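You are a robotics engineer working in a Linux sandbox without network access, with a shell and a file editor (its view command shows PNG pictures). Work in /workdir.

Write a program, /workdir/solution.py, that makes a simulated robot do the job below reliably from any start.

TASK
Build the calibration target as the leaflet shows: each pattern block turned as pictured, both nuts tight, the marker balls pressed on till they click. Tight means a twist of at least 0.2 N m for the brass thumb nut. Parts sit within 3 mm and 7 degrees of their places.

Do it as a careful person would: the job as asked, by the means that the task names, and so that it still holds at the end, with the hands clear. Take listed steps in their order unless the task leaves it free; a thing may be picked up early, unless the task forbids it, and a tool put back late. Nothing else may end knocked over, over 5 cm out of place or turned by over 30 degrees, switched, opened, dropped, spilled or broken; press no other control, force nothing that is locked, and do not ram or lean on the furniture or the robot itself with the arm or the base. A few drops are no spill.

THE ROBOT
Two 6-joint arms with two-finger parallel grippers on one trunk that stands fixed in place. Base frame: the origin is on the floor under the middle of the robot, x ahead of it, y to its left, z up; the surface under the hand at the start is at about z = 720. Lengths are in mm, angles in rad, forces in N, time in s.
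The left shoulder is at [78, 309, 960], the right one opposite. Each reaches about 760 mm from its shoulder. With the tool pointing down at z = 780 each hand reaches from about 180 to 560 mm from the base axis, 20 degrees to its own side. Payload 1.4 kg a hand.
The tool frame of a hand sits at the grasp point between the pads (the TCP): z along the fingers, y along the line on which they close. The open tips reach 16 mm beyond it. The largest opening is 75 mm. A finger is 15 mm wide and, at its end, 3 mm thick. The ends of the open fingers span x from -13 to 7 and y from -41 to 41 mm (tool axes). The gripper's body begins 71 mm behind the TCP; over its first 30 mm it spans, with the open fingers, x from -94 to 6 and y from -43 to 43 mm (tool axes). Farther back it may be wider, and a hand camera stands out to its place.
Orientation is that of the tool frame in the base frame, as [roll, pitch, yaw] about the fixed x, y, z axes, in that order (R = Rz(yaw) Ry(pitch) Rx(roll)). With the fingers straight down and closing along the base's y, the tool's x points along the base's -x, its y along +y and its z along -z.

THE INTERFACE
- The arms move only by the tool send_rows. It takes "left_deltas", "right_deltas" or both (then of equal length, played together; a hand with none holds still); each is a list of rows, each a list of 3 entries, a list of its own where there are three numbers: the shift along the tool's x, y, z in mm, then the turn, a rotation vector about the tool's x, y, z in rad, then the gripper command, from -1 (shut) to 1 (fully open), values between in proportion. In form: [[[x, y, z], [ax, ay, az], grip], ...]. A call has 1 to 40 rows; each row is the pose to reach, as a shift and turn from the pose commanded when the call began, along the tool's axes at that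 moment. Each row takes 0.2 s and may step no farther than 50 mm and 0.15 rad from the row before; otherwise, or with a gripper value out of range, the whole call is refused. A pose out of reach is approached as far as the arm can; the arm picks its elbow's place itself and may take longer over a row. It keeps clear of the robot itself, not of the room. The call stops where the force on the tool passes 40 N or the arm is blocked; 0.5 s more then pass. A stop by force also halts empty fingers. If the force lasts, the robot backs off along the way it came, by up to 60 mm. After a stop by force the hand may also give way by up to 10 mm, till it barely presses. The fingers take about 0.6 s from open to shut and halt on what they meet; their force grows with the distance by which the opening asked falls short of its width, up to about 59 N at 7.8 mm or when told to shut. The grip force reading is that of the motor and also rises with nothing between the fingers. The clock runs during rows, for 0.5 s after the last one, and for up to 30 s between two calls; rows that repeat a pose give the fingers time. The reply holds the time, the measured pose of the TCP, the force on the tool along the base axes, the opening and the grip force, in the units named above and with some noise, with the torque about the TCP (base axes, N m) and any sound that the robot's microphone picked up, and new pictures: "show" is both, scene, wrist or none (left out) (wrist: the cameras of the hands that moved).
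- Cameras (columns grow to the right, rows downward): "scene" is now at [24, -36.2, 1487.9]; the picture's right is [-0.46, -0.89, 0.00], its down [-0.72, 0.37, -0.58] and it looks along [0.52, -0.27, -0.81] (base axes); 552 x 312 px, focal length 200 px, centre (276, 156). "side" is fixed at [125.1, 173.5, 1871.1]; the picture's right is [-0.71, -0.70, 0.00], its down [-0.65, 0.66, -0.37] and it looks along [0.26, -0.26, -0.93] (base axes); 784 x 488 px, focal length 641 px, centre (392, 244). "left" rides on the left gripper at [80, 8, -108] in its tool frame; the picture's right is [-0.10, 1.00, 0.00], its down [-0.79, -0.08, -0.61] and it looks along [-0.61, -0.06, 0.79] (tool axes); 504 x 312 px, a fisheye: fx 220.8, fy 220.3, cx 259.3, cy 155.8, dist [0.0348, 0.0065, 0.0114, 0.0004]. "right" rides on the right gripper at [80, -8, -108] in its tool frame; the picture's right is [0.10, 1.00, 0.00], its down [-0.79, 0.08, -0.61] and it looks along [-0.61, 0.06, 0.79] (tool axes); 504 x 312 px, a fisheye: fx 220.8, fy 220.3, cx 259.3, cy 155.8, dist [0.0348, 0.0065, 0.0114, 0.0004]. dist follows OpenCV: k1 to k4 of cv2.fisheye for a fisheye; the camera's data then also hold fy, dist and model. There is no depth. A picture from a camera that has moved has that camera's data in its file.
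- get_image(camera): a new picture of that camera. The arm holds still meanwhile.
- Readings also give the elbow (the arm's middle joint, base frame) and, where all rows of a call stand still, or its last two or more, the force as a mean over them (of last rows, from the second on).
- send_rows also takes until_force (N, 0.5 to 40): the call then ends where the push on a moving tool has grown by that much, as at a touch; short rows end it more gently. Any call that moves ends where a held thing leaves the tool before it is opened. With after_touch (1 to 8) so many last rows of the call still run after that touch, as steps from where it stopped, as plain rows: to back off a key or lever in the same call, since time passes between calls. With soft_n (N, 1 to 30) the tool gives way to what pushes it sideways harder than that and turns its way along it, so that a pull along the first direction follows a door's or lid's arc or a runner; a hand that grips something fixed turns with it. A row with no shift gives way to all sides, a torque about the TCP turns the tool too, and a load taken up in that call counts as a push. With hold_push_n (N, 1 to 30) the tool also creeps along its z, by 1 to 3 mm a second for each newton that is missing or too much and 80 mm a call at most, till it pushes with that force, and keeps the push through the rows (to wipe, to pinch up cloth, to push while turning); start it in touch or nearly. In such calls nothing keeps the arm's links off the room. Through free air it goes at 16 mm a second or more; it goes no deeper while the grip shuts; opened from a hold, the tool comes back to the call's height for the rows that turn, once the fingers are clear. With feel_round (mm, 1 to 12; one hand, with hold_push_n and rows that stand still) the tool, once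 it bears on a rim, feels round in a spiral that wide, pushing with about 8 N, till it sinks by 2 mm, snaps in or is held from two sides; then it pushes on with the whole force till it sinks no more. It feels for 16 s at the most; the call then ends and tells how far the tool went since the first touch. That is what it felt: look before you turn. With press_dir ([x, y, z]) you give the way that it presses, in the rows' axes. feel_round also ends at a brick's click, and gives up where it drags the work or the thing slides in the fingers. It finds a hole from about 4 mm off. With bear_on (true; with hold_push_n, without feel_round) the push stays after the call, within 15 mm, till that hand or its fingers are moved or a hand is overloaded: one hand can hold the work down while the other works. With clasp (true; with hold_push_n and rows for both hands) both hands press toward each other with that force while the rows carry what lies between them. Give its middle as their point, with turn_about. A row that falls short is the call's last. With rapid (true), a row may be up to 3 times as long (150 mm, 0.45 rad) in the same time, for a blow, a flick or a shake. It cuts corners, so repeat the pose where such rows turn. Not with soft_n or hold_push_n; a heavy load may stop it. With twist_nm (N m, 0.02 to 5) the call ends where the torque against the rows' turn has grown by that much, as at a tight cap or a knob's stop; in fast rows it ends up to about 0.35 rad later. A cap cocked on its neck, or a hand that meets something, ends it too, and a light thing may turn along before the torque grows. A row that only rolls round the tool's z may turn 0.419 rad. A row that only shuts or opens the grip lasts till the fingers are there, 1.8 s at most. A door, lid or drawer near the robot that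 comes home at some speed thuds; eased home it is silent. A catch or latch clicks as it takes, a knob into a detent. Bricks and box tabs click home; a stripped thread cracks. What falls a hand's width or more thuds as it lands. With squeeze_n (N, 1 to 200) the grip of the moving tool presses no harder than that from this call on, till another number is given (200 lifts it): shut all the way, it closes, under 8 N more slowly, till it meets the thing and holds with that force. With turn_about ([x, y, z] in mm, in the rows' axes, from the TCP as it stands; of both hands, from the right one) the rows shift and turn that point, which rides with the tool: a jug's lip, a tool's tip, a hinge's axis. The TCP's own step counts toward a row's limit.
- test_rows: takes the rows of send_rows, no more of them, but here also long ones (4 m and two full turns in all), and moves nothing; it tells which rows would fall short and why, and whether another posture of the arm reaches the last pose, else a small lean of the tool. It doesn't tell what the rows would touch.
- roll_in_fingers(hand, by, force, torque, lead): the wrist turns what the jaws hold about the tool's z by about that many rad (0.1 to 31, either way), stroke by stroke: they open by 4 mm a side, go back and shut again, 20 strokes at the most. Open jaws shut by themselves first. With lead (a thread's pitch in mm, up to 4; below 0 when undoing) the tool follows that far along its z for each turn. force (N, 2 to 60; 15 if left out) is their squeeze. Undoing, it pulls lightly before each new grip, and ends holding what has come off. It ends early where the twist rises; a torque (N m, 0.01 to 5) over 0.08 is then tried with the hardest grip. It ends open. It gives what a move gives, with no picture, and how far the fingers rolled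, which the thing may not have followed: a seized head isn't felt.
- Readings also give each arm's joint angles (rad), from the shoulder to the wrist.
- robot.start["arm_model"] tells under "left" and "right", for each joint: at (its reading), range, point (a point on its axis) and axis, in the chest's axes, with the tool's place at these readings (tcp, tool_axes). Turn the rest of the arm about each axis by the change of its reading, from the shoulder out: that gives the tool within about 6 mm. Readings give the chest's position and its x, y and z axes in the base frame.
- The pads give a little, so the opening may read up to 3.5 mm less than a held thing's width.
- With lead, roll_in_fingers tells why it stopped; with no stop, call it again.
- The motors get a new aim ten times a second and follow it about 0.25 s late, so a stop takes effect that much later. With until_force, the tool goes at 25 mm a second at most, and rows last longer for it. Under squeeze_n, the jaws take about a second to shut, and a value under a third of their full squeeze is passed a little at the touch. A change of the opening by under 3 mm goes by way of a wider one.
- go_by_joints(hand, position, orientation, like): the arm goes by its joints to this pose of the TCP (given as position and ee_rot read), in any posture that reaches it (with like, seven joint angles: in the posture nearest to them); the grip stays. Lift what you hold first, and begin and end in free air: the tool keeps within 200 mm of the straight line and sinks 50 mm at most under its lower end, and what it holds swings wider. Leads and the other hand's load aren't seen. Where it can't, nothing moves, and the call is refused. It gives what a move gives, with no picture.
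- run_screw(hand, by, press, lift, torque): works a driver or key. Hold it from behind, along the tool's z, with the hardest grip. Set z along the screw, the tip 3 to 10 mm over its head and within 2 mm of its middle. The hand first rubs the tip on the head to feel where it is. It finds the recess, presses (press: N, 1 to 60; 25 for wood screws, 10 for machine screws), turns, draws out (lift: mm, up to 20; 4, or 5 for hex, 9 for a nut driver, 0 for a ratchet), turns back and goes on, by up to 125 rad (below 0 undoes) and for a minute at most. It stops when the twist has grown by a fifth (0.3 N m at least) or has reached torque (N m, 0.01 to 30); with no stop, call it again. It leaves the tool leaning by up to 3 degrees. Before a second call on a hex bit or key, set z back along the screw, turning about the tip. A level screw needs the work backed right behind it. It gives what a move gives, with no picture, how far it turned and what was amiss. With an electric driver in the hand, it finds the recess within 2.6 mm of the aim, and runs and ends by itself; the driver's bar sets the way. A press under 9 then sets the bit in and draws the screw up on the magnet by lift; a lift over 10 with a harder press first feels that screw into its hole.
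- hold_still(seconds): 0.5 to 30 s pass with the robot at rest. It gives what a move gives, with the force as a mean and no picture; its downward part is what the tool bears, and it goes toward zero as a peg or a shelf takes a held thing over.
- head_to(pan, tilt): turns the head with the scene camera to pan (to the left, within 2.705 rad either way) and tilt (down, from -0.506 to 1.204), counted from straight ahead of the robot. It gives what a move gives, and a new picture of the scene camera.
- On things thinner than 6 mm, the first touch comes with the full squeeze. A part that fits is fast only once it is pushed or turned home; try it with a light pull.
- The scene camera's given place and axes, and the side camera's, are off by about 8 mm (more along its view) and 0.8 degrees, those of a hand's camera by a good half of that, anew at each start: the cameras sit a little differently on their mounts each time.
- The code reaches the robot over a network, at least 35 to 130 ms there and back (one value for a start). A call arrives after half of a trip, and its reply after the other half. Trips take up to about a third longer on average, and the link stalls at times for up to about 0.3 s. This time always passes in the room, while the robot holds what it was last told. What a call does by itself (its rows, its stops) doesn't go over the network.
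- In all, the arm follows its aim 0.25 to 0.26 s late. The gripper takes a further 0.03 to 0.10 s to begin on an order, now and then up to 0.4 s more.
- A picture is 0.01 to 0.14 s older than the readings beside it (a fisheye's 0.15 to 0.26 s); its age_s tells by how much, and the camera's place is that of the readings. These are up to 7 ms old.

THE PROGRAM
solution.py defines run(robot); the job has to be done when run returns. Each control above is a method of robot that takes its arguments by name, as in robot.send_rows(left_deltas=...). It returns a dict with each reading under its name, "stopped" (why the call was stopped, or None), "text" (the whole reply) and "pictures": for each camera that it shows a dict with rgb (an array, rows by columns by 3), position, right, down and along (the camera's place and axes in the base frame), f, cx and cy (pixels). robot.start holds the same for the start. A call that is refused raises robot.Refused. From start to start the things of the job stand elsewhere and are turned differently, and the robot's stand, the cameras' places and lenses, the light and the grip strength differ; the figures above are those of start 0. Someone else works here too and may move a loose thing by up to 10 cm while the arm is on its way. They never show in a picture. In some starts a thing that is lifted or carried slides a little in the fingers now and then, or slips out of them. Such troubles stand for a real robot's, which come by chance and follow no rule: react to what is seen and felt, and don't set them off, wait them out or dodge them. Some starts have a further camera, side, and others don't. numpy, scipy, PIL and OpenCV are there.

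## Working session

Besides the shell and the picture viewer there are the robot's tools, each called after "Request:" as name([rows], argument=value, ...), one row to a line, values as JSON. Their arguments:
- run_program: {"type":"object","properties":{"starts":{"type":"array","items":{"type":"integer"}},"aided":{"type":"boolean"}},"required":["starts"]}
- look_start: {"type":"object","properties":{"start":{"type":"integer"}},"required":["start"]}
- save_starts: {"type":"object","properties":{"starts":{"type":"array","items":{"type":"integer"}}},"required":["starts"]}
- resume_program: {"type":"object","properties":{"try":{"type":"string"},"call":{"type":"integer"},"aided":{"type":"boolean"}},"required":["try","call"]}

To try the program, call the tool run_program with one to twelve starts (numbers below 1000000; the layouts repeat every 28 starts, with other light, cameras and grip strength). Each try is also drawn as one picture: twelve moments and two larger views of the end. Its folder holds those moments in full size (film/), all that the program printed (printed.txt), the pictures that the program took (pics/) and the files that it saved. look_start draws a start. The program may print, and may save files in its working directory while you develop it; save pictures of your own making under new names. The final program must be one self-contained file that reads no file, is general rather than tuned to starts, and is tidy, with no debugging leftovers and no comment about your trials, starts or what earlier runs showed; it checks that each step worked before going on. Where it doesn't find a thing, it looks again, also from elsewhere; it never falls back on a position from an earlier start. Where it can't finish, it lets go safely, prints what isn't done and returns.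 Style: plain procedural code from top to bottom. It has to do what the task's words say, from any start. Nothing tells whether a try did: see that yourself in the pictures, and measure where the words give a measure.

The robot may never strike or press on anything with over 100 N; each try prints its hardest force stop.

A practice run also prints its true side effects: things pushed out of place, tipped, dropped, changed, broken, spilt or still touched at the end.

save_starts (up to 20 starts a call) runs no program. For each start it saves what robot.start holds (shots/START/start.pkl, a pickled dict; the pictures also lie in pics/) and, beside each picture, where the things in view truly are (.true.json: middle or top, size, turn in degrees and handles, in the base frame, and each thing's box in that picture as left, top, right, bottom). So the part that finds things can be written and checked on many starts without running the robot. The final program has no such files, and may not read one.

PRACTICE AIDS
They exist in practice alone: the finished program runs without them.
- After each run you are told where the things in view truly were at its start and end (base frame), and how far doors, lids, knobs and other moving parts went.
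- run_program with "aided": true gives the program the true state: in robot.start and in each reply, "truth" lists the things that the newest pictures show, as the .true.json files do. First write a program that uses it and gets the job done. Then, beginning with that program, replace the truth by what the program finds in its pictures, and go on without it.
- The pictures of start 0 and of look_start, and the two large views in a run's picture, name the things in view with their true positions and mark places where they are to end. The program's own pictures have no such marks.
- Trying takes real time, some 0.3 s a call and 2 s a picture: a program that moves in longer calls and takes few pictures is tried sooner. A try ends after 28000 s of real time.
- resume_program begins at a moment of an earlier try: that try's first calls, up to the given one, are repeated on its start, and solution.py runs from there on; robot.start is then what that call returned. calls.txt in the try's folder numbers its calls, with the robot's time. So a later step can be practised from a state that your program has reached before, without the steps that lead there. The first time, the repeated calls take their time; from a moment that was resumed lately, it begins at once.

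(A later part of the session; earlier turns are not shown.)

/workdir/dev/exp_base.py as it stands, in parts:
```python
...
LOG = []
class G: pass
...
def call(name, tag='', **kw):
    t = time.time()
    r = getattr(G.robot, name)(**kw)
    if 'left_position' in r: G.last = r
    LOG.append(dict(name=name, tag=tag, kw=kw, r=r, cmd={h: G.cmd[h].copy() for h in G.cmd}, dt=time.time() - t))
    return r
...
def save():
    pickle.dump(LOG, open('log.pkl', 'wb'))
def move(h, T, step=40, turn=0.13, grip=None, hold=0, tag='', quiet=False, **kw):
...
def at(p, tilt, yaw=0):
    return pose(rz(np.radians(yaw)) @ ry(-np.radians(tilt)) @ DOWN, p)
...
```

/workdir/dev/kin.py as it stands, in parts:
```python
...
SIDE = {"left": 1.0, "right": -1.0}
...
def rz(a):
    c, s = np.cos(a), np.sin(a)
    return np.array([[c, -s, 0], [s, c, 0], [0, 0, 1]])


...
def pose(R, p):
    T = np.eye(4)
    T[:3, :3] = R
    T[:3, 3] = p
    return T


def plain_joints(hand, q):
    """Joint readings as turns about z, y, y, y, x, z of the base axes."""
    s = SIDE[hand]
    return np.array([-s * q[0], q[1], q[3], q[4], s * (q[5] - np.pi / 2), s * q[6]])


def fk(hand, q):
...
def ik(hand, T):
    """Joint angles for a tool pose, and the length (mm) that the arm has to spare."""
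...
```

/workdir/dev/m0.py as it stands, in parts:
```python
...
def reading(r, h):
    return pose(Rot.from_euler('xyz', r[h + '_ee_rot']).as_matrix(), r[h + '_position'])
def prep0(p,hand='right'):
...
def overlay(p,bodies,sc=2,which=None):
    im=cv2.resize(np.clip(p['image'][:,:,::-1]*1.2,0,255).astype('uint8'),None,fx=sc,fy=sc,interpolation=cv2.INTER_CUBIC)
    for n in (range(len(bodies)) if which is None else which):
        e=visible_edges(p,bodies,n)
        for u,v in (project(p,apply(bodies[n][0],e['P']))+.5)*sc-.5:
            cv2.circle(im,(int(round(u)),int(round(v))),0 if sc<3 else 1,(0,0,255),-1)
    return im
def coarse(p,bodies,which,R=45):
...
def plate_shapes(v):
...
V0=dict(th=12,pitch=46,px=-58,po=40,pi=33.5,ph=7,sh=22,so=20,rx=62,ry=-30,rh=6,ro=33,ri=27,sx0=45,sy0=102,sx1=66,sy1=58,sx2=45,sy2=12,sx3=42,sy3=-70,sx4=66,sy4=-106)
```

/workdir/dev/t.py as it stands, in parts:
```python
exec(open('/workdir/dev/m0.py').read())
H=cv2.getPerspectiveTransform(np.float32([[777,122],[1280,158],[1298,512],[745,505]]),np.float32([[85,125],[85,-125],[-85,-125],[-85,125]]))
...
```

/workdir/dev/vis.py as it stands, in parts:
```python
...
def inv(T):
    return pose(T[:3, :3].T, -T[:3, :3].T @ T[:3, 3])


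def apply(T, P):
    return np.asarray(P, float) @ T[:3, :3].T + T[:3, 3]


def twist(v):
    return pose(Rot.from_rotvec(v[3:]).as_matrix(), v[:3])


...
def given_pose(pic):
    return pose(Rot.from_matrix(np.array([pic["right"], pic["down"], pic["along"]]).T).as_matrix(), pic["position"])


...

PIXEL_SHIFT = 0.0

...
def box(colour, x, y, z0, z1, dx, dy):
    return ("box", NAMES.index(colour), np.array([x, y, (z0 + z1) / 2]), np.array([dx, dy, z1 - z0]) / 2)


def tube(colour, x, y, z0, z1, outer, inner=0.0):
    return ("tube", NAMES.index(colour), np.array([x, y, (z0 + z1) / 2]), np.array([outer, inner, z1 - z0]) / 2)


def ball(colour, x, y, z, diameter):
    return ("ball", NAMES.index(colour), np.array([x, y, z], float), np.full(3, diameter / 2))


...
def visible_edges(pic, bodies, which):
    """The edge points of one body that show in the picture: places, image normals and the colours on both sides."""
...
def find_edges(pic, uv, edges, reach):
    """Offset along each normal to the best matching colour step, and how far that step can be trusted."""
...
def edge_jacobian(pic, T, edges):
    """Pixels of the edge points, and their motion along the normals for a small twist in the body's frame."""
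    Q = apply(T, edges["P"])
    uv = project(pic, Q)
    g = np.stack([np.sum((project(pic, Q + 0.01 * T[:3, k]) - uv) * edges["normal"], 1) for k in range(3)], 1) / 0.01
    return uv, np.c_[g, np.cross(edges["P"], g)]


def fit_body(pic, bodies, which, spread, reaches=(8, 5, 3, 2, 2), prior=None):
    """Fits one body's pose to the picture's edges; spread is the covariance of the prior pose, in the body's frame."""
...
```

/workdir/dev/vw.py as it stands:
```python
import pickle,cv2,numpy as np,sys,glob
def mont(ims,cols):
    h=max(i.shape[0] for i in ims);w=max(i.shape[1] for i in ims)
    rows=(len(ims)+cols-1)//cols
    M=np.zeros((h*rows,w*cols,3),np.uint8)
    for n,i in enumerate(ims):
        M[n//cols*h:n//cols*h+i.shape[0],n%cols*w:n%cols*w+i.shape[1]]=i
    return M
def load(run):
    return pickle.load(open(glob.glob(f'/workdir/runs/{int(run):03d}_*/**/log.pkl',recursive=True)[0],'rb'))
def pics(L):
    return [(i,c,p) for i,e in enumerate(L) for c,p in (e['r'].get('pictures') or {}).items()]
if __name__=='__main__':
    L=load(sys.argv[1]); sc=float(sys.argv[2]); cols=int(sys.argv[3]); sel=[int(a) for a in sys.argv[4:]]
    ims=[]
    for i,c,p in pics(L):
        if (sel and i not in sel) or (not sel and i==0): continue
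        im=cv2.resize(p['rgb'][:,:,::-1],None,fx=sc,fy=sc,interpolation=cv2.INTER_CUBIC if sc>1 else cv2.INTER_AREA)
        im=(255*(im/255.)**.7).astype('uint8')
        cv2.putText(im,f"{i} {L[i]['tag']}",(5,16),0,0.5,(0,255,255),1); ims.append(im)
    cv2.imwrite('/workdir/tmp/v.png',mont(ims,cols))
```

View /workdir/tmp/v.png

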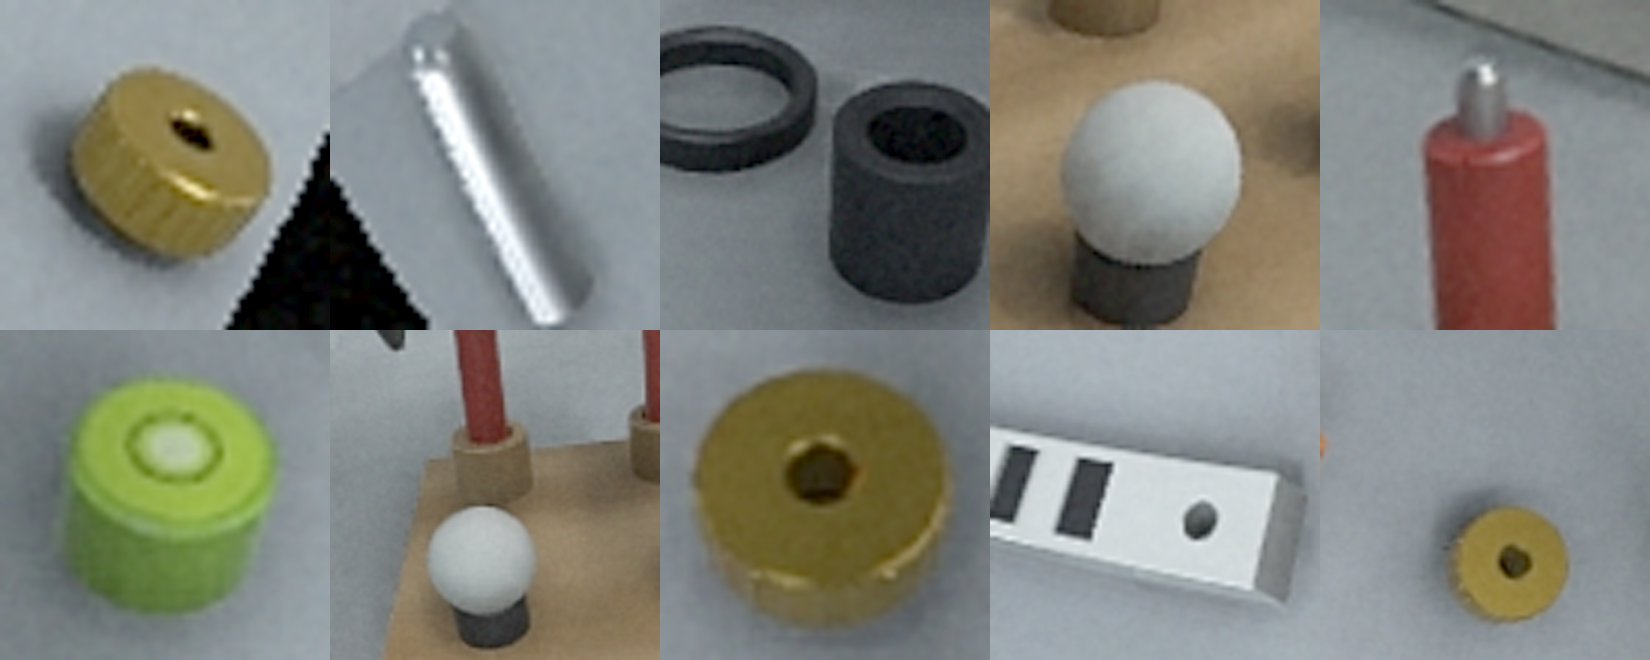

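```bash
cd /workdir; cat > dev/ba.py <<'E'
exec(open('/workdir/dev/m0.py').read())
import pickle,json
PAT=dict(green="111100100",white="010010111",orange="111100111",purple="001111001",yellow="001011111")
L=load(5); truth=L[0]['r']['truth']
V=dict(V0,sx0=43.5,sy0=104,sx1=65,sy1=61,sx2=45,sy2=16,rx=61,ry=-27,sx3=42,sy3=-65,sx4=66,sy4=-105,X=552,Y=-108,yaw=0,cell=7.5,bw=10,bl=14,bp=20,bh=6.6,bhx=87,nd=24.5,nz=4,ld=26,lh=18,
  kx=564,ky=196,kyaw=-2,kl=260,kw=125,kox=0,kp=53,kpx=31,kbx=-31,hd=17,hh=14,pd=12,pin=7,bd=20.5,bz=19,cd=14,shift=0,bias=0,fs=0,blk=32)
for n,t in enumerate(truth):
    if 'post' not in t['name'] and 'ball' not in t['name']: V[f'x{n}']=t['centre'][0];V[f'y{n}']=t['centre'][1];V[f'a{n}']=t['yaw']
OFF={}
def scene(v):
    B=[(pose(rz(np.radians(v['yaw'])),[v['X'],v['Y'],720]),plate_shapes(v))]
    for n,t in enumerate(truth):
        if f'x{n}' not in v: continue
        c=t['name'].split()[0]
        T=pose(rz(np.radians(v[f'a{n}']+OFF.get(c,0))),[v[f'x{n}'],v[f'y{n}'],720])
        if c in PAT: s=[box(c,0,0,0,24,v['blk'],v['blk'])]+[box('black',(1-k//3)*v['cell'],(1-k%3)*v['cell'],24,24.2,v['cell']+.01,v['cell']+.01) for k in range(9) if PAT[c][k]=='1']
        if c=='striped': s=[box('white',0,0,0,14,204,22)]+[box('black',k*v['bp'],0,14,14.2,v['bw'],v['bl']) for k in range(-3,4)]+[tube('black',k*v['bhx'],0,14,14.02,v['bh']) for k in (-1,1)]
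        if c=='round': s=[tube('lime',0,0,0,v['lh'],v['ld'])]
        if c=='brass': s=[tube('brass',0,0,v['nz'],15,v['nd'])]
        B.append((T,s))
    s=[box('wood',v['kox'],0,0,10,v['kw'],v['kl'])]
    for k,(c,l) in enumerate([('black',112),('blue',87),('blue',87),('red',62),('red',62)]):
        y=(k-2)*v['kp']
        s+=[tube('wood',v['kpx'],y,10,10+v['hh'],v['hd']),tube(c,v['kpx'],y,10+v['hh'],10+l-v['pin'],v['pd']),tube('black',v['kbx'],y,10,24,v['cd']),ball('pearl',v['kbx'],y,10+v['bz'],v['bd'])]
    B.append((pose(rz(np.radians(v['kyaw'])),[v['kx'],v['ky'],720]),s))
    return B
def moved(e,s0,s1):
    P=e['P'].copy()
    for n in np.unique(e['shape']):
        k,_,c0,h0=s0[n]; _,_,c1,h1=s1[n]
        if np.all(c0==c1) and np.all(h0==h1): continue
        m=e['shape']==n; l=P[m]-c0
        if k=='tube':
            outer=np.abs(np.hypot(l[:,0],l[:,1])-h0[0])<1e-6
            f=np.where(outer,h1[0]/h0[0],h1[1]/max(h0[1],1e-9)); l=l*np.c_[f,f,np.full(len(f),h1[2]/h0[2])]
        else: l=l*h1/h0
        P[m]=c1+l
    return P
views=[]
B=scene(V)
for i,c,p in pics(L):
    if 'dist' not in p or (L[i]['tag']!='view' and i): continue
    if i in (12,13,35,37): continue
    p=prep0(p,c); C=given_pose(p); w=0 if c=='right' else len(B)-1
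    best=max((fit_body(p,[(t,B[w][1])],0,np.diag([20,20,20,.1,.1,.1])**2) for t in coarse(p,[(inv(C)@B[w][0],B[w][1])],0,30)),key=lambda f:f['count'])
    print(i,round(best['share'],2),best['count'],end='; ')
    if best['share']>.4 and best['count']>100: views.append([i,p,B[w][0]@inv(best['T']),c])
for n,t in enumerate(truth[:5]):
    c=t['name'].split()[0]; sc=[]
    for o in (0,90,180,270):
        OFF[c]=o; B=scene(V); sc.append(sum(fit_body(p,[(inv(C)@B[n+1][0],B[n+1][1])],0,np.diag([3,3,.1,.001,.001,.02])**2,(4,2))['count'] for i,p,C,_ in views if _=='right'))
    OFF[c]=90*int(np.argmax(sc)); print(c,sc)
keys=[k for k in V if k not in('px','kpx')]; Vp=dict(V)
for it,reach in enumerate([6,5,4,3,2,2,2,2]):
    B=scene(V); Bd=[scene(dict(V,**{k:V[k]+.01})) for k in keys]
    N=len(keys)+6*len(views); H=np.zeros((N,N)); g=np.zeros(N); allo=[]
    PIXEL_SHIFT=V['shift']
    for m,(i,p,C,_) in enumerate(views):
        p['f']=220.8*(1+V['fs']/100);p['fy']=220.3*(1+V['fs']/100)
        bodies=[(inv(C)@T,s) for T,s in B]
        for n in range(len(B)):
            e=visible_edges(p,bodies,n)
            if len(e['P'])<5: continue
            Pw=apply(B[n][0],e['P']); uv,Jc=edge_jacobian(p,inv(C),dict(e,P=Pw))
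            off,tr=find_edges(p,uv,e,reach)
            tr=tr*~(((e['ahead']<2)&(e['behind']==4))|((e['behind']<2)&(e['ahead']==4)))
            sg=(e['behind']==2)*1.-(e['ahead']==2)
            off=off-V['bias']*sg
            J=np.zeros((len(uv),N)); J[:,len(keys)+6*m:len(keys)+6*m+6]=Jc
            for a,k in enumerate(keys):
                if k=='shift': J[:,a]=-e['normal'].sum(1)
                elif k=='bias': J[:,a]=sg
                elif k=='fs': J[:,a]=np.sum((uv-[p['cx'],p['cy']])*e['normal'],1)/100
                else:
                    P1=apply(Bd[a][n][0],moved(e,B[n][1],Bd[a][n][1]))
                    if np.abs(P1-Pw).max()>1e-9: J[:,a]=np.sum((P1-Pw)*Jc[:,:3],1)/.01
            w=tr/(1+(off/(reach/3))**2)**2/.3**2
            H+=J.T@(J*w[:,None]); g+=J.T@(w*off); allo.append(off[tr>.5])
    for a,k in enumerate(keys):
        s=.3 if k[0] in 'xya' and k[1:].isdigit() else 10
        H[a,a]+=1/s**2; g[a]+=(Vp[k]-V[k])/s**2
    H+=1e-6*np.eye(N)
    d=np.linalg.solve(H,g); sd=np.sqrt(np.diag(np.linalg.inv(H)))
    for a,k in enumerate(keys): V[k]+=d[a]
    for m,vw in enumerate(views): vw[2]=inv(twist(d[len(keys)+6*m:][:6]))@vw[2]
    print(it,np.median(np.abs(np.concatenate(allo))),len(np.concatenate(allo)))
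print(' '.join(f'{k}={V[k]:.2f}({sd[a]:.2f})' for a,k in enumerate(keys))); print(OFF)
for i,p,C,c in views:
    print(i,c,(C[:3,3]-p['position']),np.degrees(Rot.from_matrix(C[:3,:3]@given_pose(p)[:3,:3].T).as_rotvec()))
pickle.dump((V,OFF,[(i,C,c) for i,p,C,c in views]),open('tmp/ba.pkl','wb'))
E
time python3 dev/ba.py
```

```text
0 0.99 310; 0 0.69 134; 1 0.98 501; 2 0.94 729; 3 0.86 842; 4 0.76 902; 5 0.77 714; 6 0.79 790; 7 0.81 824; 8 0.86 393; 9 0.79 404; 10 0.76 393; 11 0.66 257; 14 0.9 609; 15 0.85 469; 16 0.88 760; 17 0.93 265; 18 0.96 212; 19 0.97 427; 20 0.98 164; 21 0.96 332; 22 0.9 287; 30 0.38 149; 31 0.62 426; 32 0.54 480; 33 0.56 569; 34 0.59 482; 36 0.73 445; 38 0.36 141; green [68, 72, 84, 84]
white [125, 141, 135, 163]
orange [261, 304, 270, 298]
purple [238, 368, 230, 293]
yellow [176, 154, 151, 178]
0 0.5055206098458558 21318
1 0.2276022668894896 23015
2 0.18897079508805198 24373
3 0.14755686894101436 25280
4 0.11384740848009121 25232
5 0.10709721746757686 25264
6 0.10441434947392354 25251
7 0.10396031744529169 25299
th=14.19(0.02) pitch=45.20(0.03) po=38.27(0.03) pi=32.39(0.02) ph=7.91(0.02) sh=20.80(0.02) so=20.47(0.02) rx=59.73(0.08) ry=-27.71(0.03) rh=5.80(0.04) ro=33.24(0.04) ri=26.79(0.05) sx0=42.15(0.07) sy0=102.06(0.07) sx1=63.71(0.08) sy1=58.74(0.05) sx2=44.03(0.07) sy2=15.52(0.02) sx3=40.16(0.06) sy3=-64.98(0.04) sx4=63.68(0.08) sy4=-104.25(0.07) X=543.14(0.14) Y=-106.03(0.16) yaw=-0.02(0.04) cell=7.66(0.01) bw=9.79(0.10) bl=8.78(0.26) bp=22.31(0.12) bh=7.47(0.38) bhx=78.99(0.47) nd=23.91(0.06) nz=4.89(0.08) ld=24.02(0.07) lh=17.62(0.08) kx=562.78(0.31) ky=185.18(0.31) kyaw=-2.17(0.04) kl=254.03(0.19) kw=110.84(0.09) kox=-0.56(0.04) kp=52.11(0.04) kbx=-31.82(0.05) hd=22.43(0.05) hh=16.84(0.03) pd=11.44(0.02) pin=9.30(0.06) bd=21.21(0.03) bz=17.75(0.03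) cd=15.40(0.04) shift=0.38(0.06) bias=-0.08(0.01) fs=-0.02(0.02) blk=30.61(0.03) x0=348.40(0.26) y0=-463.16(0.22) a0=56.15(0.25) x1=649.41(0.21) y1=-399.48(0.20) a1=141.08(0.30) x2=367.59(0.15) y2=-91.07(0.18) a2=-137.18(0.16) x3=463.42(0.13) y3=-333.47(0.12) a3=-144.08(0.09) x4=350.82(0.13) y4=-225.89(0.14) a4=153.76(0.16) x5=312.34(0.21) y5=26.15(0.29) a5=96.11(0.06) x6=519.55(0.15) y6=-382.80(0.14) a6=163.00(0.30) x12=347.37(0.17) y12=-157.94(0.19) a12=-36.00(0.30) x13=561.10(0.14) y13=-295.32(0.13) a13=-4.00(0.30)
{'green': 180, 'white': 270, 'orange': 90, 'purple': 90, 'yellow': 270}
0 right [3.79 6.61 1.64] [-1.9  -0.69 -0.42]
0 left [-9.41 -4.9  -5.06] [-1.93 -3.39 -3.66]
1 right [2.37 5.3  0.73] [-1.83 -1.15 -0.45]
2 right [0.61 4.08 0.97] [-1.76 -1.02 -0.63]
3 right [-1.34  5.53  2.86] [-1.62 -1.18 -0.53]
4 right [-2.64  4.98  1.75] [-1.53 -0.83 -0.79]
5 right [-4.06  6.12  3.36] [-1.75 -1.03 -0.52]
6 right [-5.79  1.67  3.2 ] [-1.46 -1.1  -0.92]
7 right [-3.43  5.28  1.98] [-1.42 -0.84 -0.77]
8 right [-4.42  5.56  2.29] [-1.25 -0.74 -0.98]
9 right [-6.1   5.71  1.37] [-1.03 -0.6  -1.14]
10 right [-6.71  4.94  2.73] [-1.1  -0.38 -1.44]
11 right [-9.67  2.76  1.62] [-0.94 -0.43 -1.67]
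14 right [-7.77  1.55  4.52] [-1.41 -1.09 -0.49]
15 right [-10.27  -3.23   5.09] [-0.9  -1.46 -1.08]
16 right [ 5.71  1.38 -0.25] [-1.36 -0.96 -0.43]
17 right [2.92 3.58 1.04] [-1.94 -1.18 -0.45]
18 right [3.17 5.67 2.28] [-1.93 -1.04 -0.24]
19 right [1.63 4.23 3.43] [-1.47 -0.87 -1.  ]
20 right [3.79 1.65 0.25] [-1.71 -1.55 -0.41]
21 right [3.2  8.58 2.95] [-2.06 -0.52 -0.29]
22 right [-1.26 10.64  3.74] [-1.55 -0.31 -0.8 ]
31 left [-6.92 -0.17 -1.88] [-1.97 -0.91 -4.4 ]
32 left [-7.04 -1.62 -2.41] [-1.19 -1.46 -4.69]
33 left [-7.28 -1.   -2.26] [ 0.52 -1.51 -4.68]
34 left [-7.68 -0.82 -2.79] [ 1.54 -1.45 -4.63]
36 left [-6.84 -0.93 -3.44] [ 0.44 -0.8  -4.93]
real	0m26.262s
user	0m40.922s
sys	0m0.120s
```

```bash
cd /workdir; sed -i 's/X=552,Y=-108/X=548,Y=-105,po=39,pi=33,ph=8,sh=21,so=21/; s/kx=564,ky=196/kx=563,ky=196/; s/kw=125/kw=115/; s/hd=17,hh=14/hd=22,hh=17/; s/pin=7/pin=9/;s/bz=19/bz=18.5/' dev/ba.py
python3 - <<'E'
s=open('/workdir/dev/ba.py').read()
s=s.replace("sum(fit_body(p,[(inv(C)@B[n+1][0],B[n+1][1])],0,np.diag([3,3,.1,.001,.001,.02])**2,(4,2))['count'] for i,p,C,_ in views if _=='right')","sum(fit_body(p,[(inv(C)@B[n+1][0],B[n+1][1])],0,np.diag([10,10,.1,.001,.001,.02])**2,(12,8,4,2))['count'] for i,p,C,_ in views if _=='right')")
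s=s.replace("[6,5,4,3,2,2,2,2]","[14,14,10,10,8,6,5,4,3,2,2,2,2]")
s+="""
B=scene(V)
cv2.imwrite('tmp/v.png',mont([overlay(p,[(inv(C)@T,s) for T,s in B],1.6) for i,p,C,c in views if i in (1,19,20,33)],2))
"""
open('/workdir/dev/ba.py','w').write(s)
E
python3 dev/ba.py | tail -n +2 | grep -v '^[0-9]* 0\.' | head -12
```

```text
white [132, 256, 171, 200]
orange [740, 853, 753, 790]
purple [461, 688, 464, 521]
yellow [531, 658, 519, 488]
th=14.31(0.02) pitch=46.06(0.02) po=38.99(0.02) pi=33.03(0.02) ph=8.04(0.02) sh=21.20(0.02) so=20.84(0.02) rx=61.99(0.07) ry=-28.22(0.02) rh=6.00(0.04) ro=33.83(0.04) ri=27.41(0.05) sx0=44.08(0.06) sy0=104.04(0.06) sx1=66.08(0.07) sy1=59.90(0.04) sx2=46.00(0.06) sy2=15.83(0.02) sx3=42.04(0.06) sy3=-66.21(0.04) sx4=66.04(0.07) sy4=-106.25(0.06) X=540.74(0.13) Y=-100.07(0.14) yaw=0.03(0.03) cell=7.81(0.01) bw=9.71(0.04) bl=16.05(0.04) bp=20.06(0.01) bh=7.37(0.04) bhx=88.25(0.06) nd=24.54(0.03) nz=4.69(0.07) ld=24.58(0.06) lh=17.60(0.08) kx=562.20(0.28) ky=196.75(0.26) kyaw=-2.13(0.03) kl=259.14(0.17) kw=113.23(0.08) kox=-1.09(0.03) kp=53.12(0.03) kbx=-33.00(0.04) hd=22.89(0.05) hh=17.27(0.03) pd=11.64(0.01) pin=7.65(0.06) bd=21.63(0.02) bz=18.14(0.03) cd=15.62(0.04) shift=0.43(0.06) bias=-0.07(0.01) fs=0.01(0.02) blk=31.22(0.02) x0=346.89(0.16) y0=-465.60(0.16) a0=56.10(0.18) x1=650.53(0.19) y1=-399.11(0.18) a1=141.01(0.26) x2=371.01(0.14) y2=-93.65(0.13) a2=-137.25(0.07) x3=461.01(0.11) y3=-331.96(0.11) a3=-143.98(0.09) x4=353.00(0.11) y4=-226.00(0.11) a4=153.68(0.08) x5=310.88(0.19) y5=26.72(0.18) a5=96.18(0.04) x6=518.21(0.13) y6=-382.12(0.13) a6=163.00(0.30) x12=347.97(0.12) y12=-158.21(0.12) a12=-36.00(0.30) x13=560.51(0.13) y13=-293.08(0.13) a13=-4.00(0.30)
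{'green': 90, 'white': 90, 'orange': 90, 'purple': 90, 'yellow': 90}
0 right [-2.93  9.39  6.81] [-1.87 -0.87 -0.35]
0 left [-13.69  11.61  -1.36] [-2.1  -3.29 -3.76]
1 right [-3.34  9.86  5.89] [-1.8  -1.2  -0.38]
2 right [-3.65  9.61  5.23] [-1.75 -1.04 -0.57]
3 right [-5.17 11.23  6.14] [-1.61 -1.18 -0.48]
4 right [-6.28 10.7   4.24] [-1.53 -0.85 -0.74]
```

View /workdir/tmp/v.png

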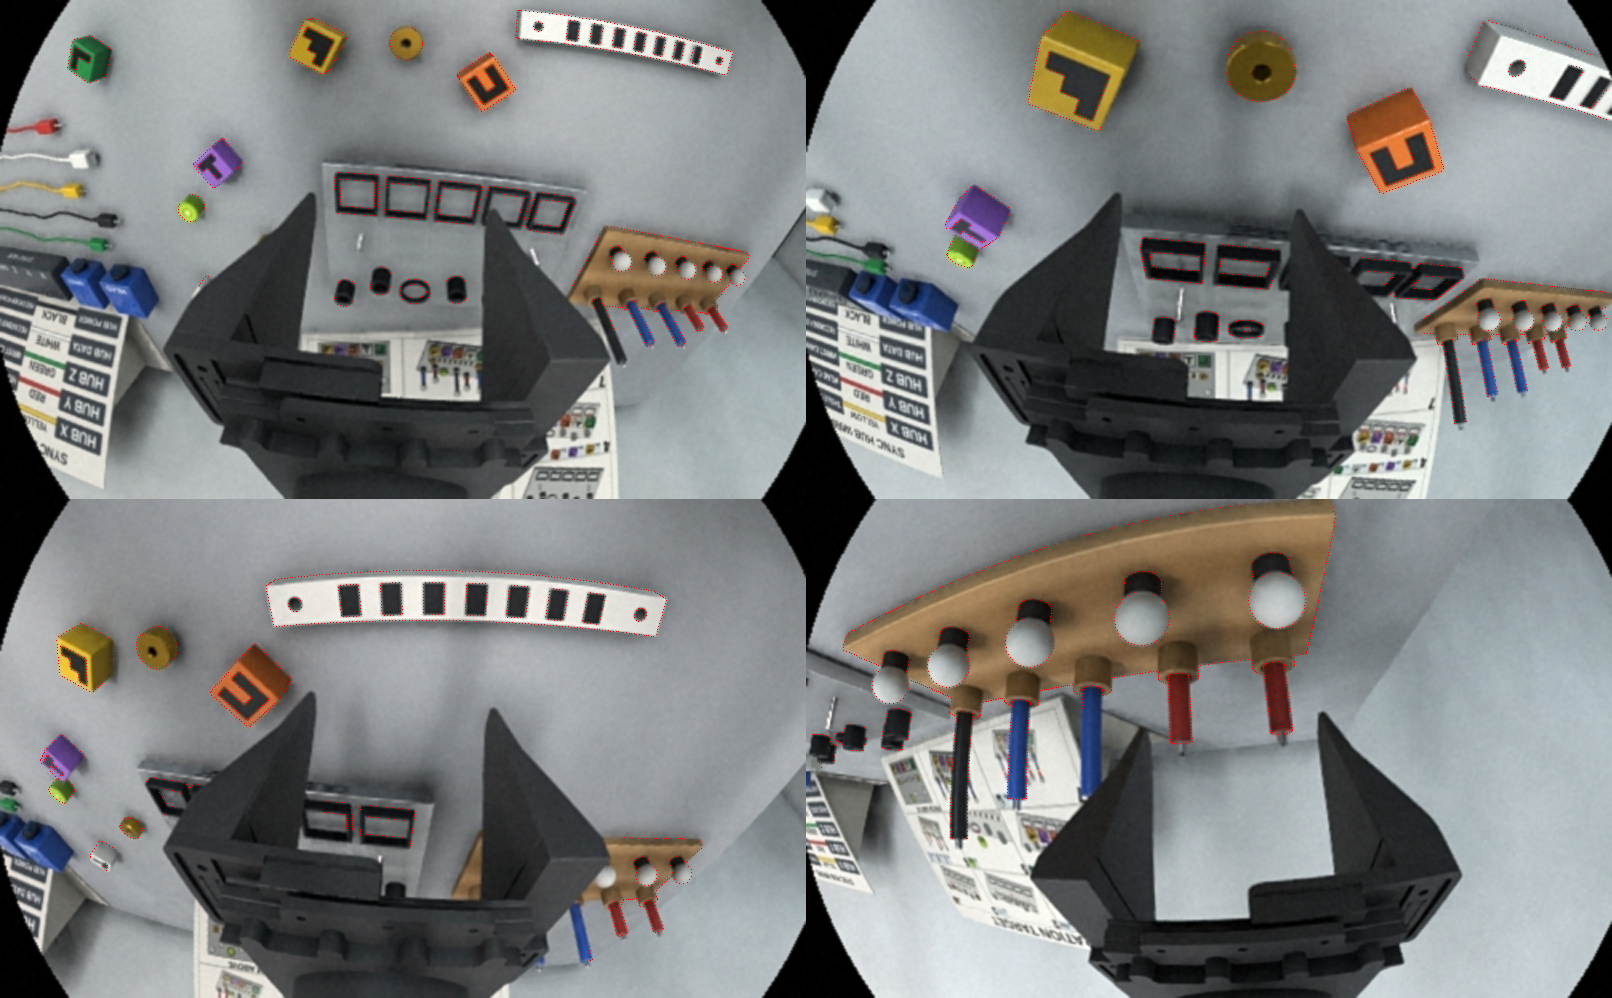

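```bash
cd /workdir; sed -i 's/^PIXEL_SHIFT = 0.0/PIXEL_SHIFT = 0.5/' dev/vis.py
sed -i 's/^V0=.*/V0=dict(th=14,pitch=46,px=-58,po=39,pi=33,ph=8,sh=21,so=21,rx=62,ry=-28,rh=6,ro=34,ri=27.3,sx0=44,sy0=104,sx1=66,sy1=60,sx2=46,sy2=16,sx3=42,sy3=-66,sx4=66,sy4=-106)/' dev/m0.py
cat > dev/t.py <<'E'
exec(open('/workdir/dev/m0.py').read())
import matplotlib; matplotlib.use('Agg'); import matplotlib.pyplot as plt
E
python3 dev/t.py; cat > dev/plot.py <<'E'
import cv2,numpy as np
def plot(series,w=420,h=320,title=''):
    im=np.full((h,w,3),255,'uint8'); X=np.concatenate([s[0] for s in series]);Y=np.concatenate([s[1] for s in series])
    x0,x1,y0,y1=X.min(),X.max()+1e-9,Y.min(),Y.max()+1e-9
    f=lambda x,y:(int(35+(x-x0)/(x1-x0)*(w-45)),int(h-20-(y-y0)/(y1-y0)*(h-40)))
    for a,b,ax in((x0,x1,0),(y0,y1,1)):
        st=10**np.floor(np.log10((b-a)/2)); st*=2 if (b-a)/st>10 else 1
        for t in np.arange(np.ceil(a/st)*st,b,st):
            p,q=(f(t,y0),f(t,y1)) if ax==0 else (f(x0,t),f(x1,t))
            cv2.line(im,p,q,(225,225,225)); cv2.putText(im,f'{round(t,6):g}',(p[0]-8,h-6) if ax==0 else (2,p[1]+3),0,.33,(0,0,0))
    for s,c in zip(series,[(200,0,0),(0,0,220),(0,150,0),(0,140,220),(150,0,150),(0,0,0)]*3):
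        P=[f(x,y) for x,y in zip(*s[:2])]
        if len(s)<3: cv2.polylines(im,[np.array(P)],False,c,1,cv2.LINE_AA)
        for p in P: cv2.circle(im,p,1,c,-1)
    cv2.putText(im,title,(40,12),0,.4,(0,0,0)); return im
E
cat > dev/t.py <<'E'
exec(open('/workdir/dev/m0.py').read())
from plot import plot
L=load(7); sh=plate_shapes(V0); P=pose(np.eye(3),[540.7,-100,720]); h='right'
E=None; D={}
for i in range(2,195):
    p=prep0(L[i]['r']['pictures'][h]); G=given_pose(p)
    T=coarse(p,[(inv(G)@P,sh)],0)[0] if E is None else inv(G@E)@P
    f=fit_body(p,[(T,sh)],0,np.diag([20,20,20,.1,.1,.1])**2); C=P@inv(f['T']); E=inv(G)@C
    r=L[i]['r']; qm=ik(h,reading(r,h))[0]
    if i==2: M=inv(reading(r,h))@C
    D.setdefault(L[i]['tag'],[]).append([ik(h,L[i]['cmd'][h])[0],plain_joints(h,r[h+'_joint angles']),ik(h,C@inv(M))[0],qm])
ims=[]
for j in range(6):
    d=np.array(D[f'j{j}'])[:,:,j]*1000; d-=d[-1,0]
    ims.append(plot([(d[:,0],d[:,1]),(d[:,0],d[:,2])],title=f'j{j} blue read, red true (mrad)'))
cv2.imwrite('tmp/v.png',mont(ims,3))
E
time python3 dev/t.py
```

```text
Traceback (most recent call last):
  File "/workdir/dev/t.py", line 2, in <module>
    import matplotlib; matplotlib.use('Agg'); import matplotlib.pyplot as plt
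    ^^^^^^^^^^^^^^^^^
ModuleNotFoundError: No module named 'matplotlib'

real	0m13.951s
user	0m13.992s
sys	0m0.148s
```

View /workdir/tmp/v.png

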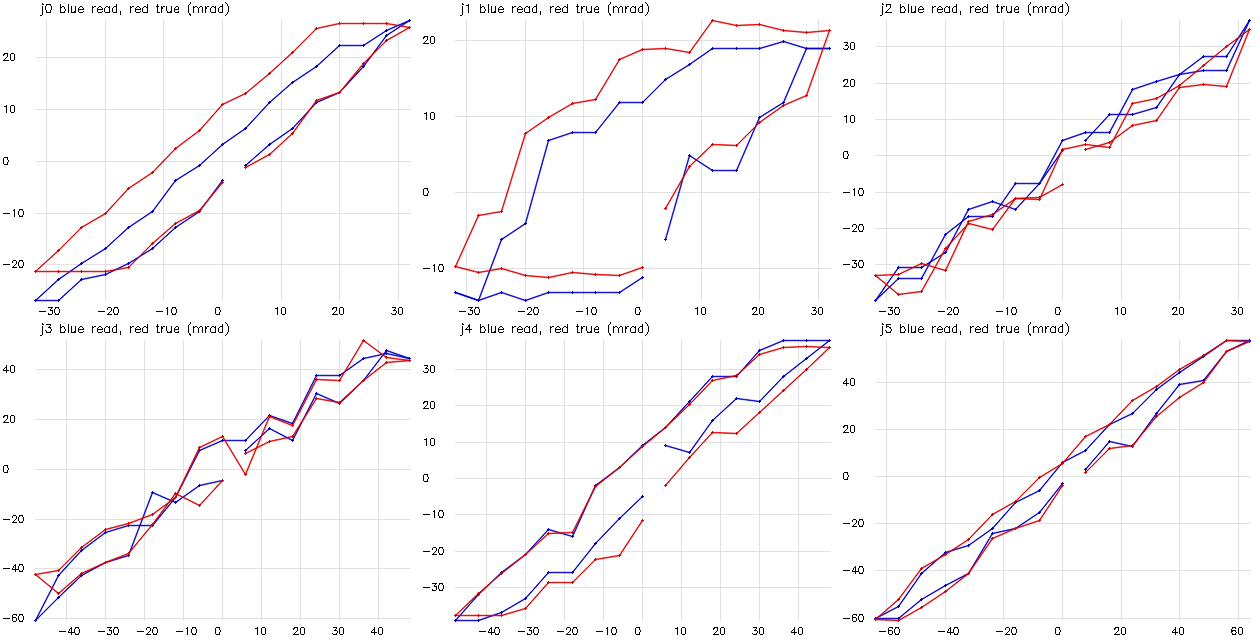

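```bash
cd /workdir; cat >> dev/t.py <<'E'
A=np.concatenate([np.array(D[f'j{j}']) for j in range(6)])*1000
np.save('tmp/A.npy',A)
t=np.arange(len(A))
ims=[plot([(t,A[:,3,j]-A[:,0,j]),(t,A[:,2,j]-A[:,3,j])],w=640,h=230,title=f'j{j} blue read-cmd, red true-read') for j in range(6)]
cv2.imwrite('tmp/v.png',mont(ims,2))
E
python3 dev/t.py
```

```text
(no output)
```

View /workdir/tmp/v.png

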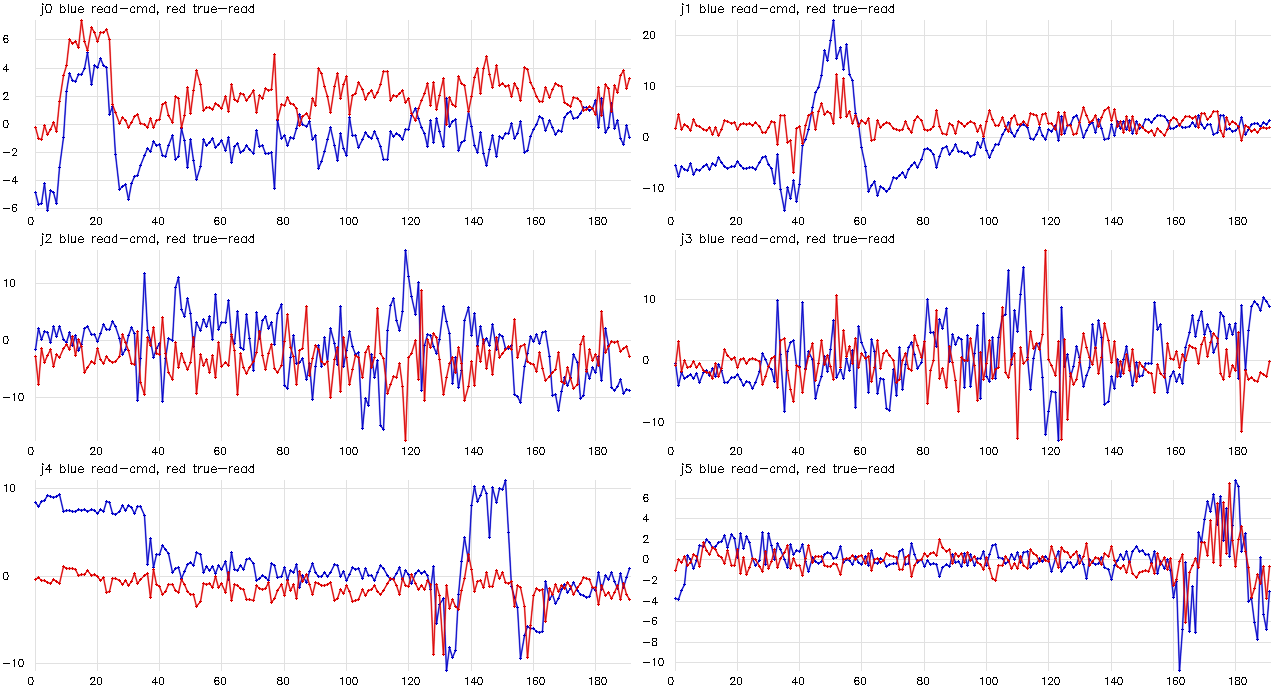

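```bash
cd /workdir; cat > dev/t2.py <<'E'
exec(open('/workdir/dev/m0.py').read())
np.set_printoptions(precision=1)
L=load(7); A=np.load('tmp/A.npy'); h='right'
for k in list(range(30,58))+list(range(165,175)):
    r=L[k+2]['r']; c=L[k+2]['cmd'][h][:3,3]; c0=L[2]['cmd'][h][:3,3]
    print(k,r['clock'],'cmd',c-c0,'read',np.array(r[h+'_position'])-c0,'true',fk(h,A[k,2]/1000)[:3,3]-c0,'fk-read',fk(h,A[k,1]/1000)[:3,3]-r[h+'_position'],(A[k,1]-A[k,0]).round(0),r[h+'_wrist_force'])
E
python3 dev/t2.py
```

```text
30 26.9 cmd [ 1.5 -3.6 -0. ] read [ 2.8 -4.   2.2] true [ 2.5 -2.9  1.8] fk-read [-0.8  0.8 -0.6] [-6. -4.  1. -1.  7.  3.] [-1.4, -0.9, 0.5]
31 27.7 cmd [ 0.8 -1.8 -0. ] read [ 2.  -2.8  2.3] true [ 1.5 -0.3  1.8] fk-read [-1.2  2.4 -0.7] [-4. -4.  1. -1.  7.  1.] [-3.9, -1.3, 0.5]
32 28.5 cmd [ 0. -0. -0.] read [ 0.9 -0.5  2.3] true [1.9 0.4 1.8] fk-read [0.4 0.3 0.3] [ -4. -10.   1.  -2.   7.   1.] [-3.4, -1.4, 0.9]
33 29.3 cmd [-0.6 -0.2 -1.9] read [ 1.4 -0.1  2.1] true [0.9 0.1 0.6] fk-read [-1.5 -0.3 -2. ] [ -4.  -3. -10.  10.   9.   1.] [1.0, 0.1, 0.6]
34 30.1 cmd [-1.2 -0.5 -3.7] read [ 0.2 -0.5  0.4] true [ 1.   0.2 -0.3] fk-read [ 0.4  0.5 -0.3] [-3. -9. -6.  3.  7.  1.] [-5.4, -3.5, 0.4]
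35 30.9 cmd [-1.7 -0.7 -5.6] read [ 0.4  0.  -0.1] true [-0.5 -0.2 -3.4] fk-read [-2.  -0.9 -3.3] [ -3. -13.   8.  -4.   7.   1.] [1.4, 0.9, -0.3]
36 31.6 cmd [-2.3 -1.  -7.5] read [-1.6 -0.6 -3.7] true [-1.7 -1.5 -4.9] fk-read [-0.2 -1.3 -1.5] [ -3. -10.   2.   1.   2.   1.] [1.0, 0.7, 0.7]
37 32.4 cmd [-2.9 -1.2 -9.4] read [-2.1 -1.5 -5.2] true [-0.9 -0.9 -5.2] fk-read [-0.2 -0.4 -0.7] [ -3. -12.   1.   3.   3.   1.] [-8.6, -3.4, -0.7]
38 33.2 cmd [ -3.6  -1.5 -11.2] read [-2.3 -1.3 -5.6] true [-0.7 -0.8 -5.8] fk-read [-0.9 -0.1 -3.5] [-1. -9.  1.  1.  2.  1.] [-6.9, -1.8, 0.0]
39 34.1 cmd [ -4.2  -1.7 -13.1] read [-2.6 -1.6 -8.4] true [-1.6 -1.1 -9.1] fk-read [ 0.4 -0.4 -0.8] [ -3. -13.   1.  -2.   2.   1.] [-7.8, -3.6, 1.1]
40 34.9 cmd [ -4.8  -2.  -14.9] read [-2.2 -1.3 -8.8] true [-1.7 -1.  -9.1] fk-read [-0.2 -0.8 -0.3] [-3. -9.  1. -1.  2.  1.] [0.6, 0.2, 0.9]
41 35.7 cmd [ -4.2  -1.7 -13.1] read [-2.3 -1.3 -8.7] true [-2.2 -1.1 -8.3] fk-read [ 0.1 -0.8  0.8] [-3. -4. -6.  6.  2.  1.] [-3.1, -2.0, 0.5]
42 36.4 cmd [ -3.6  -1.5 -11.2] read [-2.3 -1.6 -7.9] true [-1.1 -0.6 -9. ] fk-read [ 0.6 -0.1 -0.8] [-3. -1. -1. -2.  3.  1.] [-6.7, -3.7, 0.6]
43 37.2 cmd [-2.9 -1.2 -9.4] read [-1.5 -1.3 -8.4] true [-2.2 -1.1 -9. ] fk-read [-0.8 -0.6  0.2] [-3.  3. -3.  3.  3.  1.] [1.7, 0.4, 0.2]
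44 38.0 cmd [-2.3 -1.  -7.5] read [-2.9 -1.5 -8.3] true [-1.9 -1.3 -8.9] fk-read [-0.1 -0.2 -0.3] [-1.  7. -1.  3.  0.  1.] [-0.2, 0.1, -0.1]
45 38.8 cmd [-1.7 -0.7 -5.6] read [-2.5 -1.4 -8.3] true [ -2.9  -1.6 -10.8] fk-read [-0.3 -0.9 -1.9] [-3.  9.  9. -8.  2.  1.] [1.7, 0.8, -0.3]
46 39.8 cmd [-1.2 -0.5 -3.7] read [ -3.2  -2.5 -10.1] true [ -3.4  -1.8 -10.4] fk-read [-0.5 -0.2  1.1] [-3. 11.  8. -1.  2.  1.] [-3.2, -1.1, -0.3]
47 40.6 cmd [-0.6 -0.2 -1.9] read [-3.8 -2.6 -9.1] true [-3.7 -1.9 -9.5] fk-read [1. 1. 2.] [-1. 12.  6. -2.  0.  1.] [2.0, 0.9, -1.3]
48 41.5 cmd [ 0. -0. -0.] read [-2.6 -1.3 -7. ] true [-2.5 -1.4 -8.3] fk-read [-0.4 -0.4 -0.1] [-1. 16.  6. -1.  0.  1.] [7.3, 3.5, -1.6]
49 42.3 cmd [0.6 0.2 1.9] read [-3.  -1.8 -7.1] true [-2.  -1.2 -6.2] fk-read [ 0.9 -0.2  1.9] [-3. 16.  6. -1.  2.  1.] [1.8, 0.4, -0.6]
50 43.1 cmd [1.1 0.5 3.8] read [-2.1 -2.3 -5.1] true [-2.  -1.1 -5.7] fk-read [-0.7  0.7  0.4] [-1. 20.  4.  3.  0.  1.] [0.2, 0.5, -1.5]
51 43.9 cmd [1.7 0.7 5.6] read [-2.6 -1.4 -4.4] true [-2.  -1.1 -4.5] fk-read [ 0.7 -0.9  0.9] [-3. 23.  1.  5.  0.  1.] [-0.9, -0.7, -1.5]
52 44.7 cmd [2.2 0.9 7.5] read [-1.8 -1.9 -3. ] true [-1.1 -0.7 -2.1] fk-read [2.6 0.8 4.4] [-4. 16.  2. -1.  3.  1.] [-0.7, -0.6, -2.6]
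53 45.6 cmd [2.8 1.2 9.4] read [ 1.  -1.2  1.4] true [1.2 0.3 1.4] fk-read [0.2 0.6 0.9] [-3. 18.  2. -2.  2.  1.] [8.6, 3.9, -0.8]
54 46.4 cmd [ 3.3  1.4 11.3] read [ 1.2 -0.7  2.6] true [ 0.3 -0.   1.6] fk-read [0.9 1.1 3.5] [-1. 14.  2. -2.  0.  1.] [2.5, 1.2, -1.5]
55 47.1 cmd [ 3.8  1.6 13.2] read [1.9 0.3 6. ] true [1.4 0.5 4.8] fk-read [-0.6 -0.9 -0.2] [-3. 19.  1.  3.  2.  1.] [6.8, 2.9, -0.2]
56 47.9 cmd [ 4.4  1.8 15.1] read [1.4 0.  5.9] true [1.7 0.6 5.3] fk-read [ 0.5 -0.3  0.4] [-3. 14.  1.  1.  2.  1.] [-4.2, -1.7, -1.2]
57 48.7 cmd [ 3.8  1.6 13.2] read [1.6 0.1 6.3] true [1.8 0.7 5.3] fk-read [-0.2  0.4 -0.4] [-1. 11.  1.  1.  2.  1.] [3.5, 2.5, -1.4]
165 135.6 cmd [ 0.3 -1.7  0. ] read [-0.7 -2.5 -1.3] true [ 0.2 -1.4 -0.7] fk-read [ 0.9 -0.1  1.1] [-1.  3. -5.  6. -2. -7.] [-6.0, -2.1, -0.5]
166 136.4 cmd [ 0.4 -2.1  0. ] read [-0.1 -2.3 -0.3] true [ 1.3 -1.5  0.6] fk-read [ 1.4 -0.4  1.4] [ -1.   3. -10.   8.  -2.  -3.] [-3.4, -1.8, -0.2]
167 137.2 cmd [ 0.5 -2.4  0. ] read [ 1.2 -2.5  1. ] true [ 2.  -1.4  0.6] fk-read [ 0.5 -0.2  0.5] [-1.  1. -8.  5. -2. -6.] [-3.6, -2.3, 0.7]
168 138.0 cmd [ 0.6 -2.8  0. ] read [ 2.2 -2.7  1.3] true [ 2.  -1.4  0.6] fk-read [-0.8 -0.2 -0.7] [-1.  3. -8.  5. -2.  2.] [5.3, 2.0, 0.0]
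169 138.8 cmd [ 0.5 -2.4  0. ] read [ 2.  -2.6  1. ] true [ 1.1 -1.3  0.6] fk-read [-1.4  0.1 -0.4] [-1.  3. -8.  8.  0.  3.] [1.6, 0.9, 0.0]
170 139.6 cmd [ 0.4 -2.1  0. ] read [ 0.9 -2.5  1. ] true [ 1.3 -0.9  0.5] fk-read [-0.2  1.  -0.4] [ 1.  3. -8.  6. -2.  4.] [-0.9, -0.1, 0.2]
171 140.4 cmd [ 0.3 -1.7  0. ] read [ 0.9 -1.6  0.8] true [ 1.1 -0.6  0.2] fk-read [-0.   0.5 -0.3] [ 1.  3. -8.  5. -2.  5.] [0.7, 0.1, 0.0]
172 141.2 cmd [ 0.3 -1.4  0. ] read [ 0.7 -1.4  0.7] true [ 0.9 -0.4  0.1] fk-read [-0.2  0.7  0.3] [ 1.  1. -6.  5. -2.  3.] [1.7, 0.3, 0.3]
173 141.9 cmd [ 0.2 -1.   0. ] read [ 0.5 -0.9  0.4] true [ 0.7 -0.   0. ] fk-read [-0.3  0.3 -0.3] [ 1.  3. -6.  5. -2.  6.] [4.7, 2.0, 0.2]
174 142.7 cmd [ 0.1 -0.7  0. ] read [ 0.4 -0.8  0.3] true [ 0.7  0.2 -0. ] fk-read [0.  0.8 0.2] [ 1.  3. -8.  6. -2.  3.] [-2.1, -0.1, -0.8]
```

```bash
cd /workdir; cat > dev/e1.py <<'E'
def main():
    h='right'
    move(h,at([400,-150,900],0,0))
    T0=at([510,-108,805],10,10)
    move(h,T0,show='wrist',tag='a')
    for k in range(10): call('get_image',tag='a',camera=h)
    for k in range(4):
        call('hold_still',tag='a',seconds=1); call('get_image',tag='a',camera=h)
    for k in range(5): move(h,T0,show='wrist',tag='a',quiet=True)
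    for d in [[0,0,-5],[0,0,-2],[0,0,-2],[1,0,0],[1,0,0],[1,0,0],[-1,0,0],[-1,0,0],[-1,0,0],[-1,0,0],[0,1,0],[0,1,0],[0,1,0],[0,1,0]]:
        T0=T0.copy(); T0[:3,3]+=d
        move(h,T0,show='wrist',tag='a',quiet=True); call('hold_still',tag='a',seconds=1); call('get_image',tag='a',camera=h)
    print(LOG[-1]['r'].keys(), LOG[-1]['r']['text'])
    move(h,at([484,-18,830],10,20),grip=-1)
    move(h,at([484,-18,770],10,20))
    move(h,at([484,-18,741],10,20),step=5,show='wrist',tag='push')
    for k in range(1,12):
        T=at([484-4*k,-18-2*k,741],10,20); q=ik(h,T)[0]; q[3]+=.03*k
        move(h,fk(h,q),step=5,show='wrist',tag='push',hold=3)
    move(h,at([484,-18,745],10,20),step=10,show='wrist',tag='push')
    move(h,at([430,-30,830],10,20),show='wrist',tag='push')
    move(h,at([300,-400,950],0,0))
    call('get_image',camera='side')
    for h in SIDE:
        move(h,at([480,SIDE[h]*330,1150],70,10*SIDE[h]),grip=1)
        for g in [1,.6,.2,-.2,-.5,-.8,-1]:
            move(h,G.cmd[h],grip=g,hold=3,show='wrist',tag='grip',quiet=True)
        move(h,at([330,SIDE[h]*60,1250],80,-60*SIDE[h]),grip=0) if 0 else None
        call('head_to',pan=SIDE[h]*.75,tilt=.55)
E
cat dev/kin.py dev/exp_base.py dev/e1.py > solution.py
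```

```text
(no output)
```

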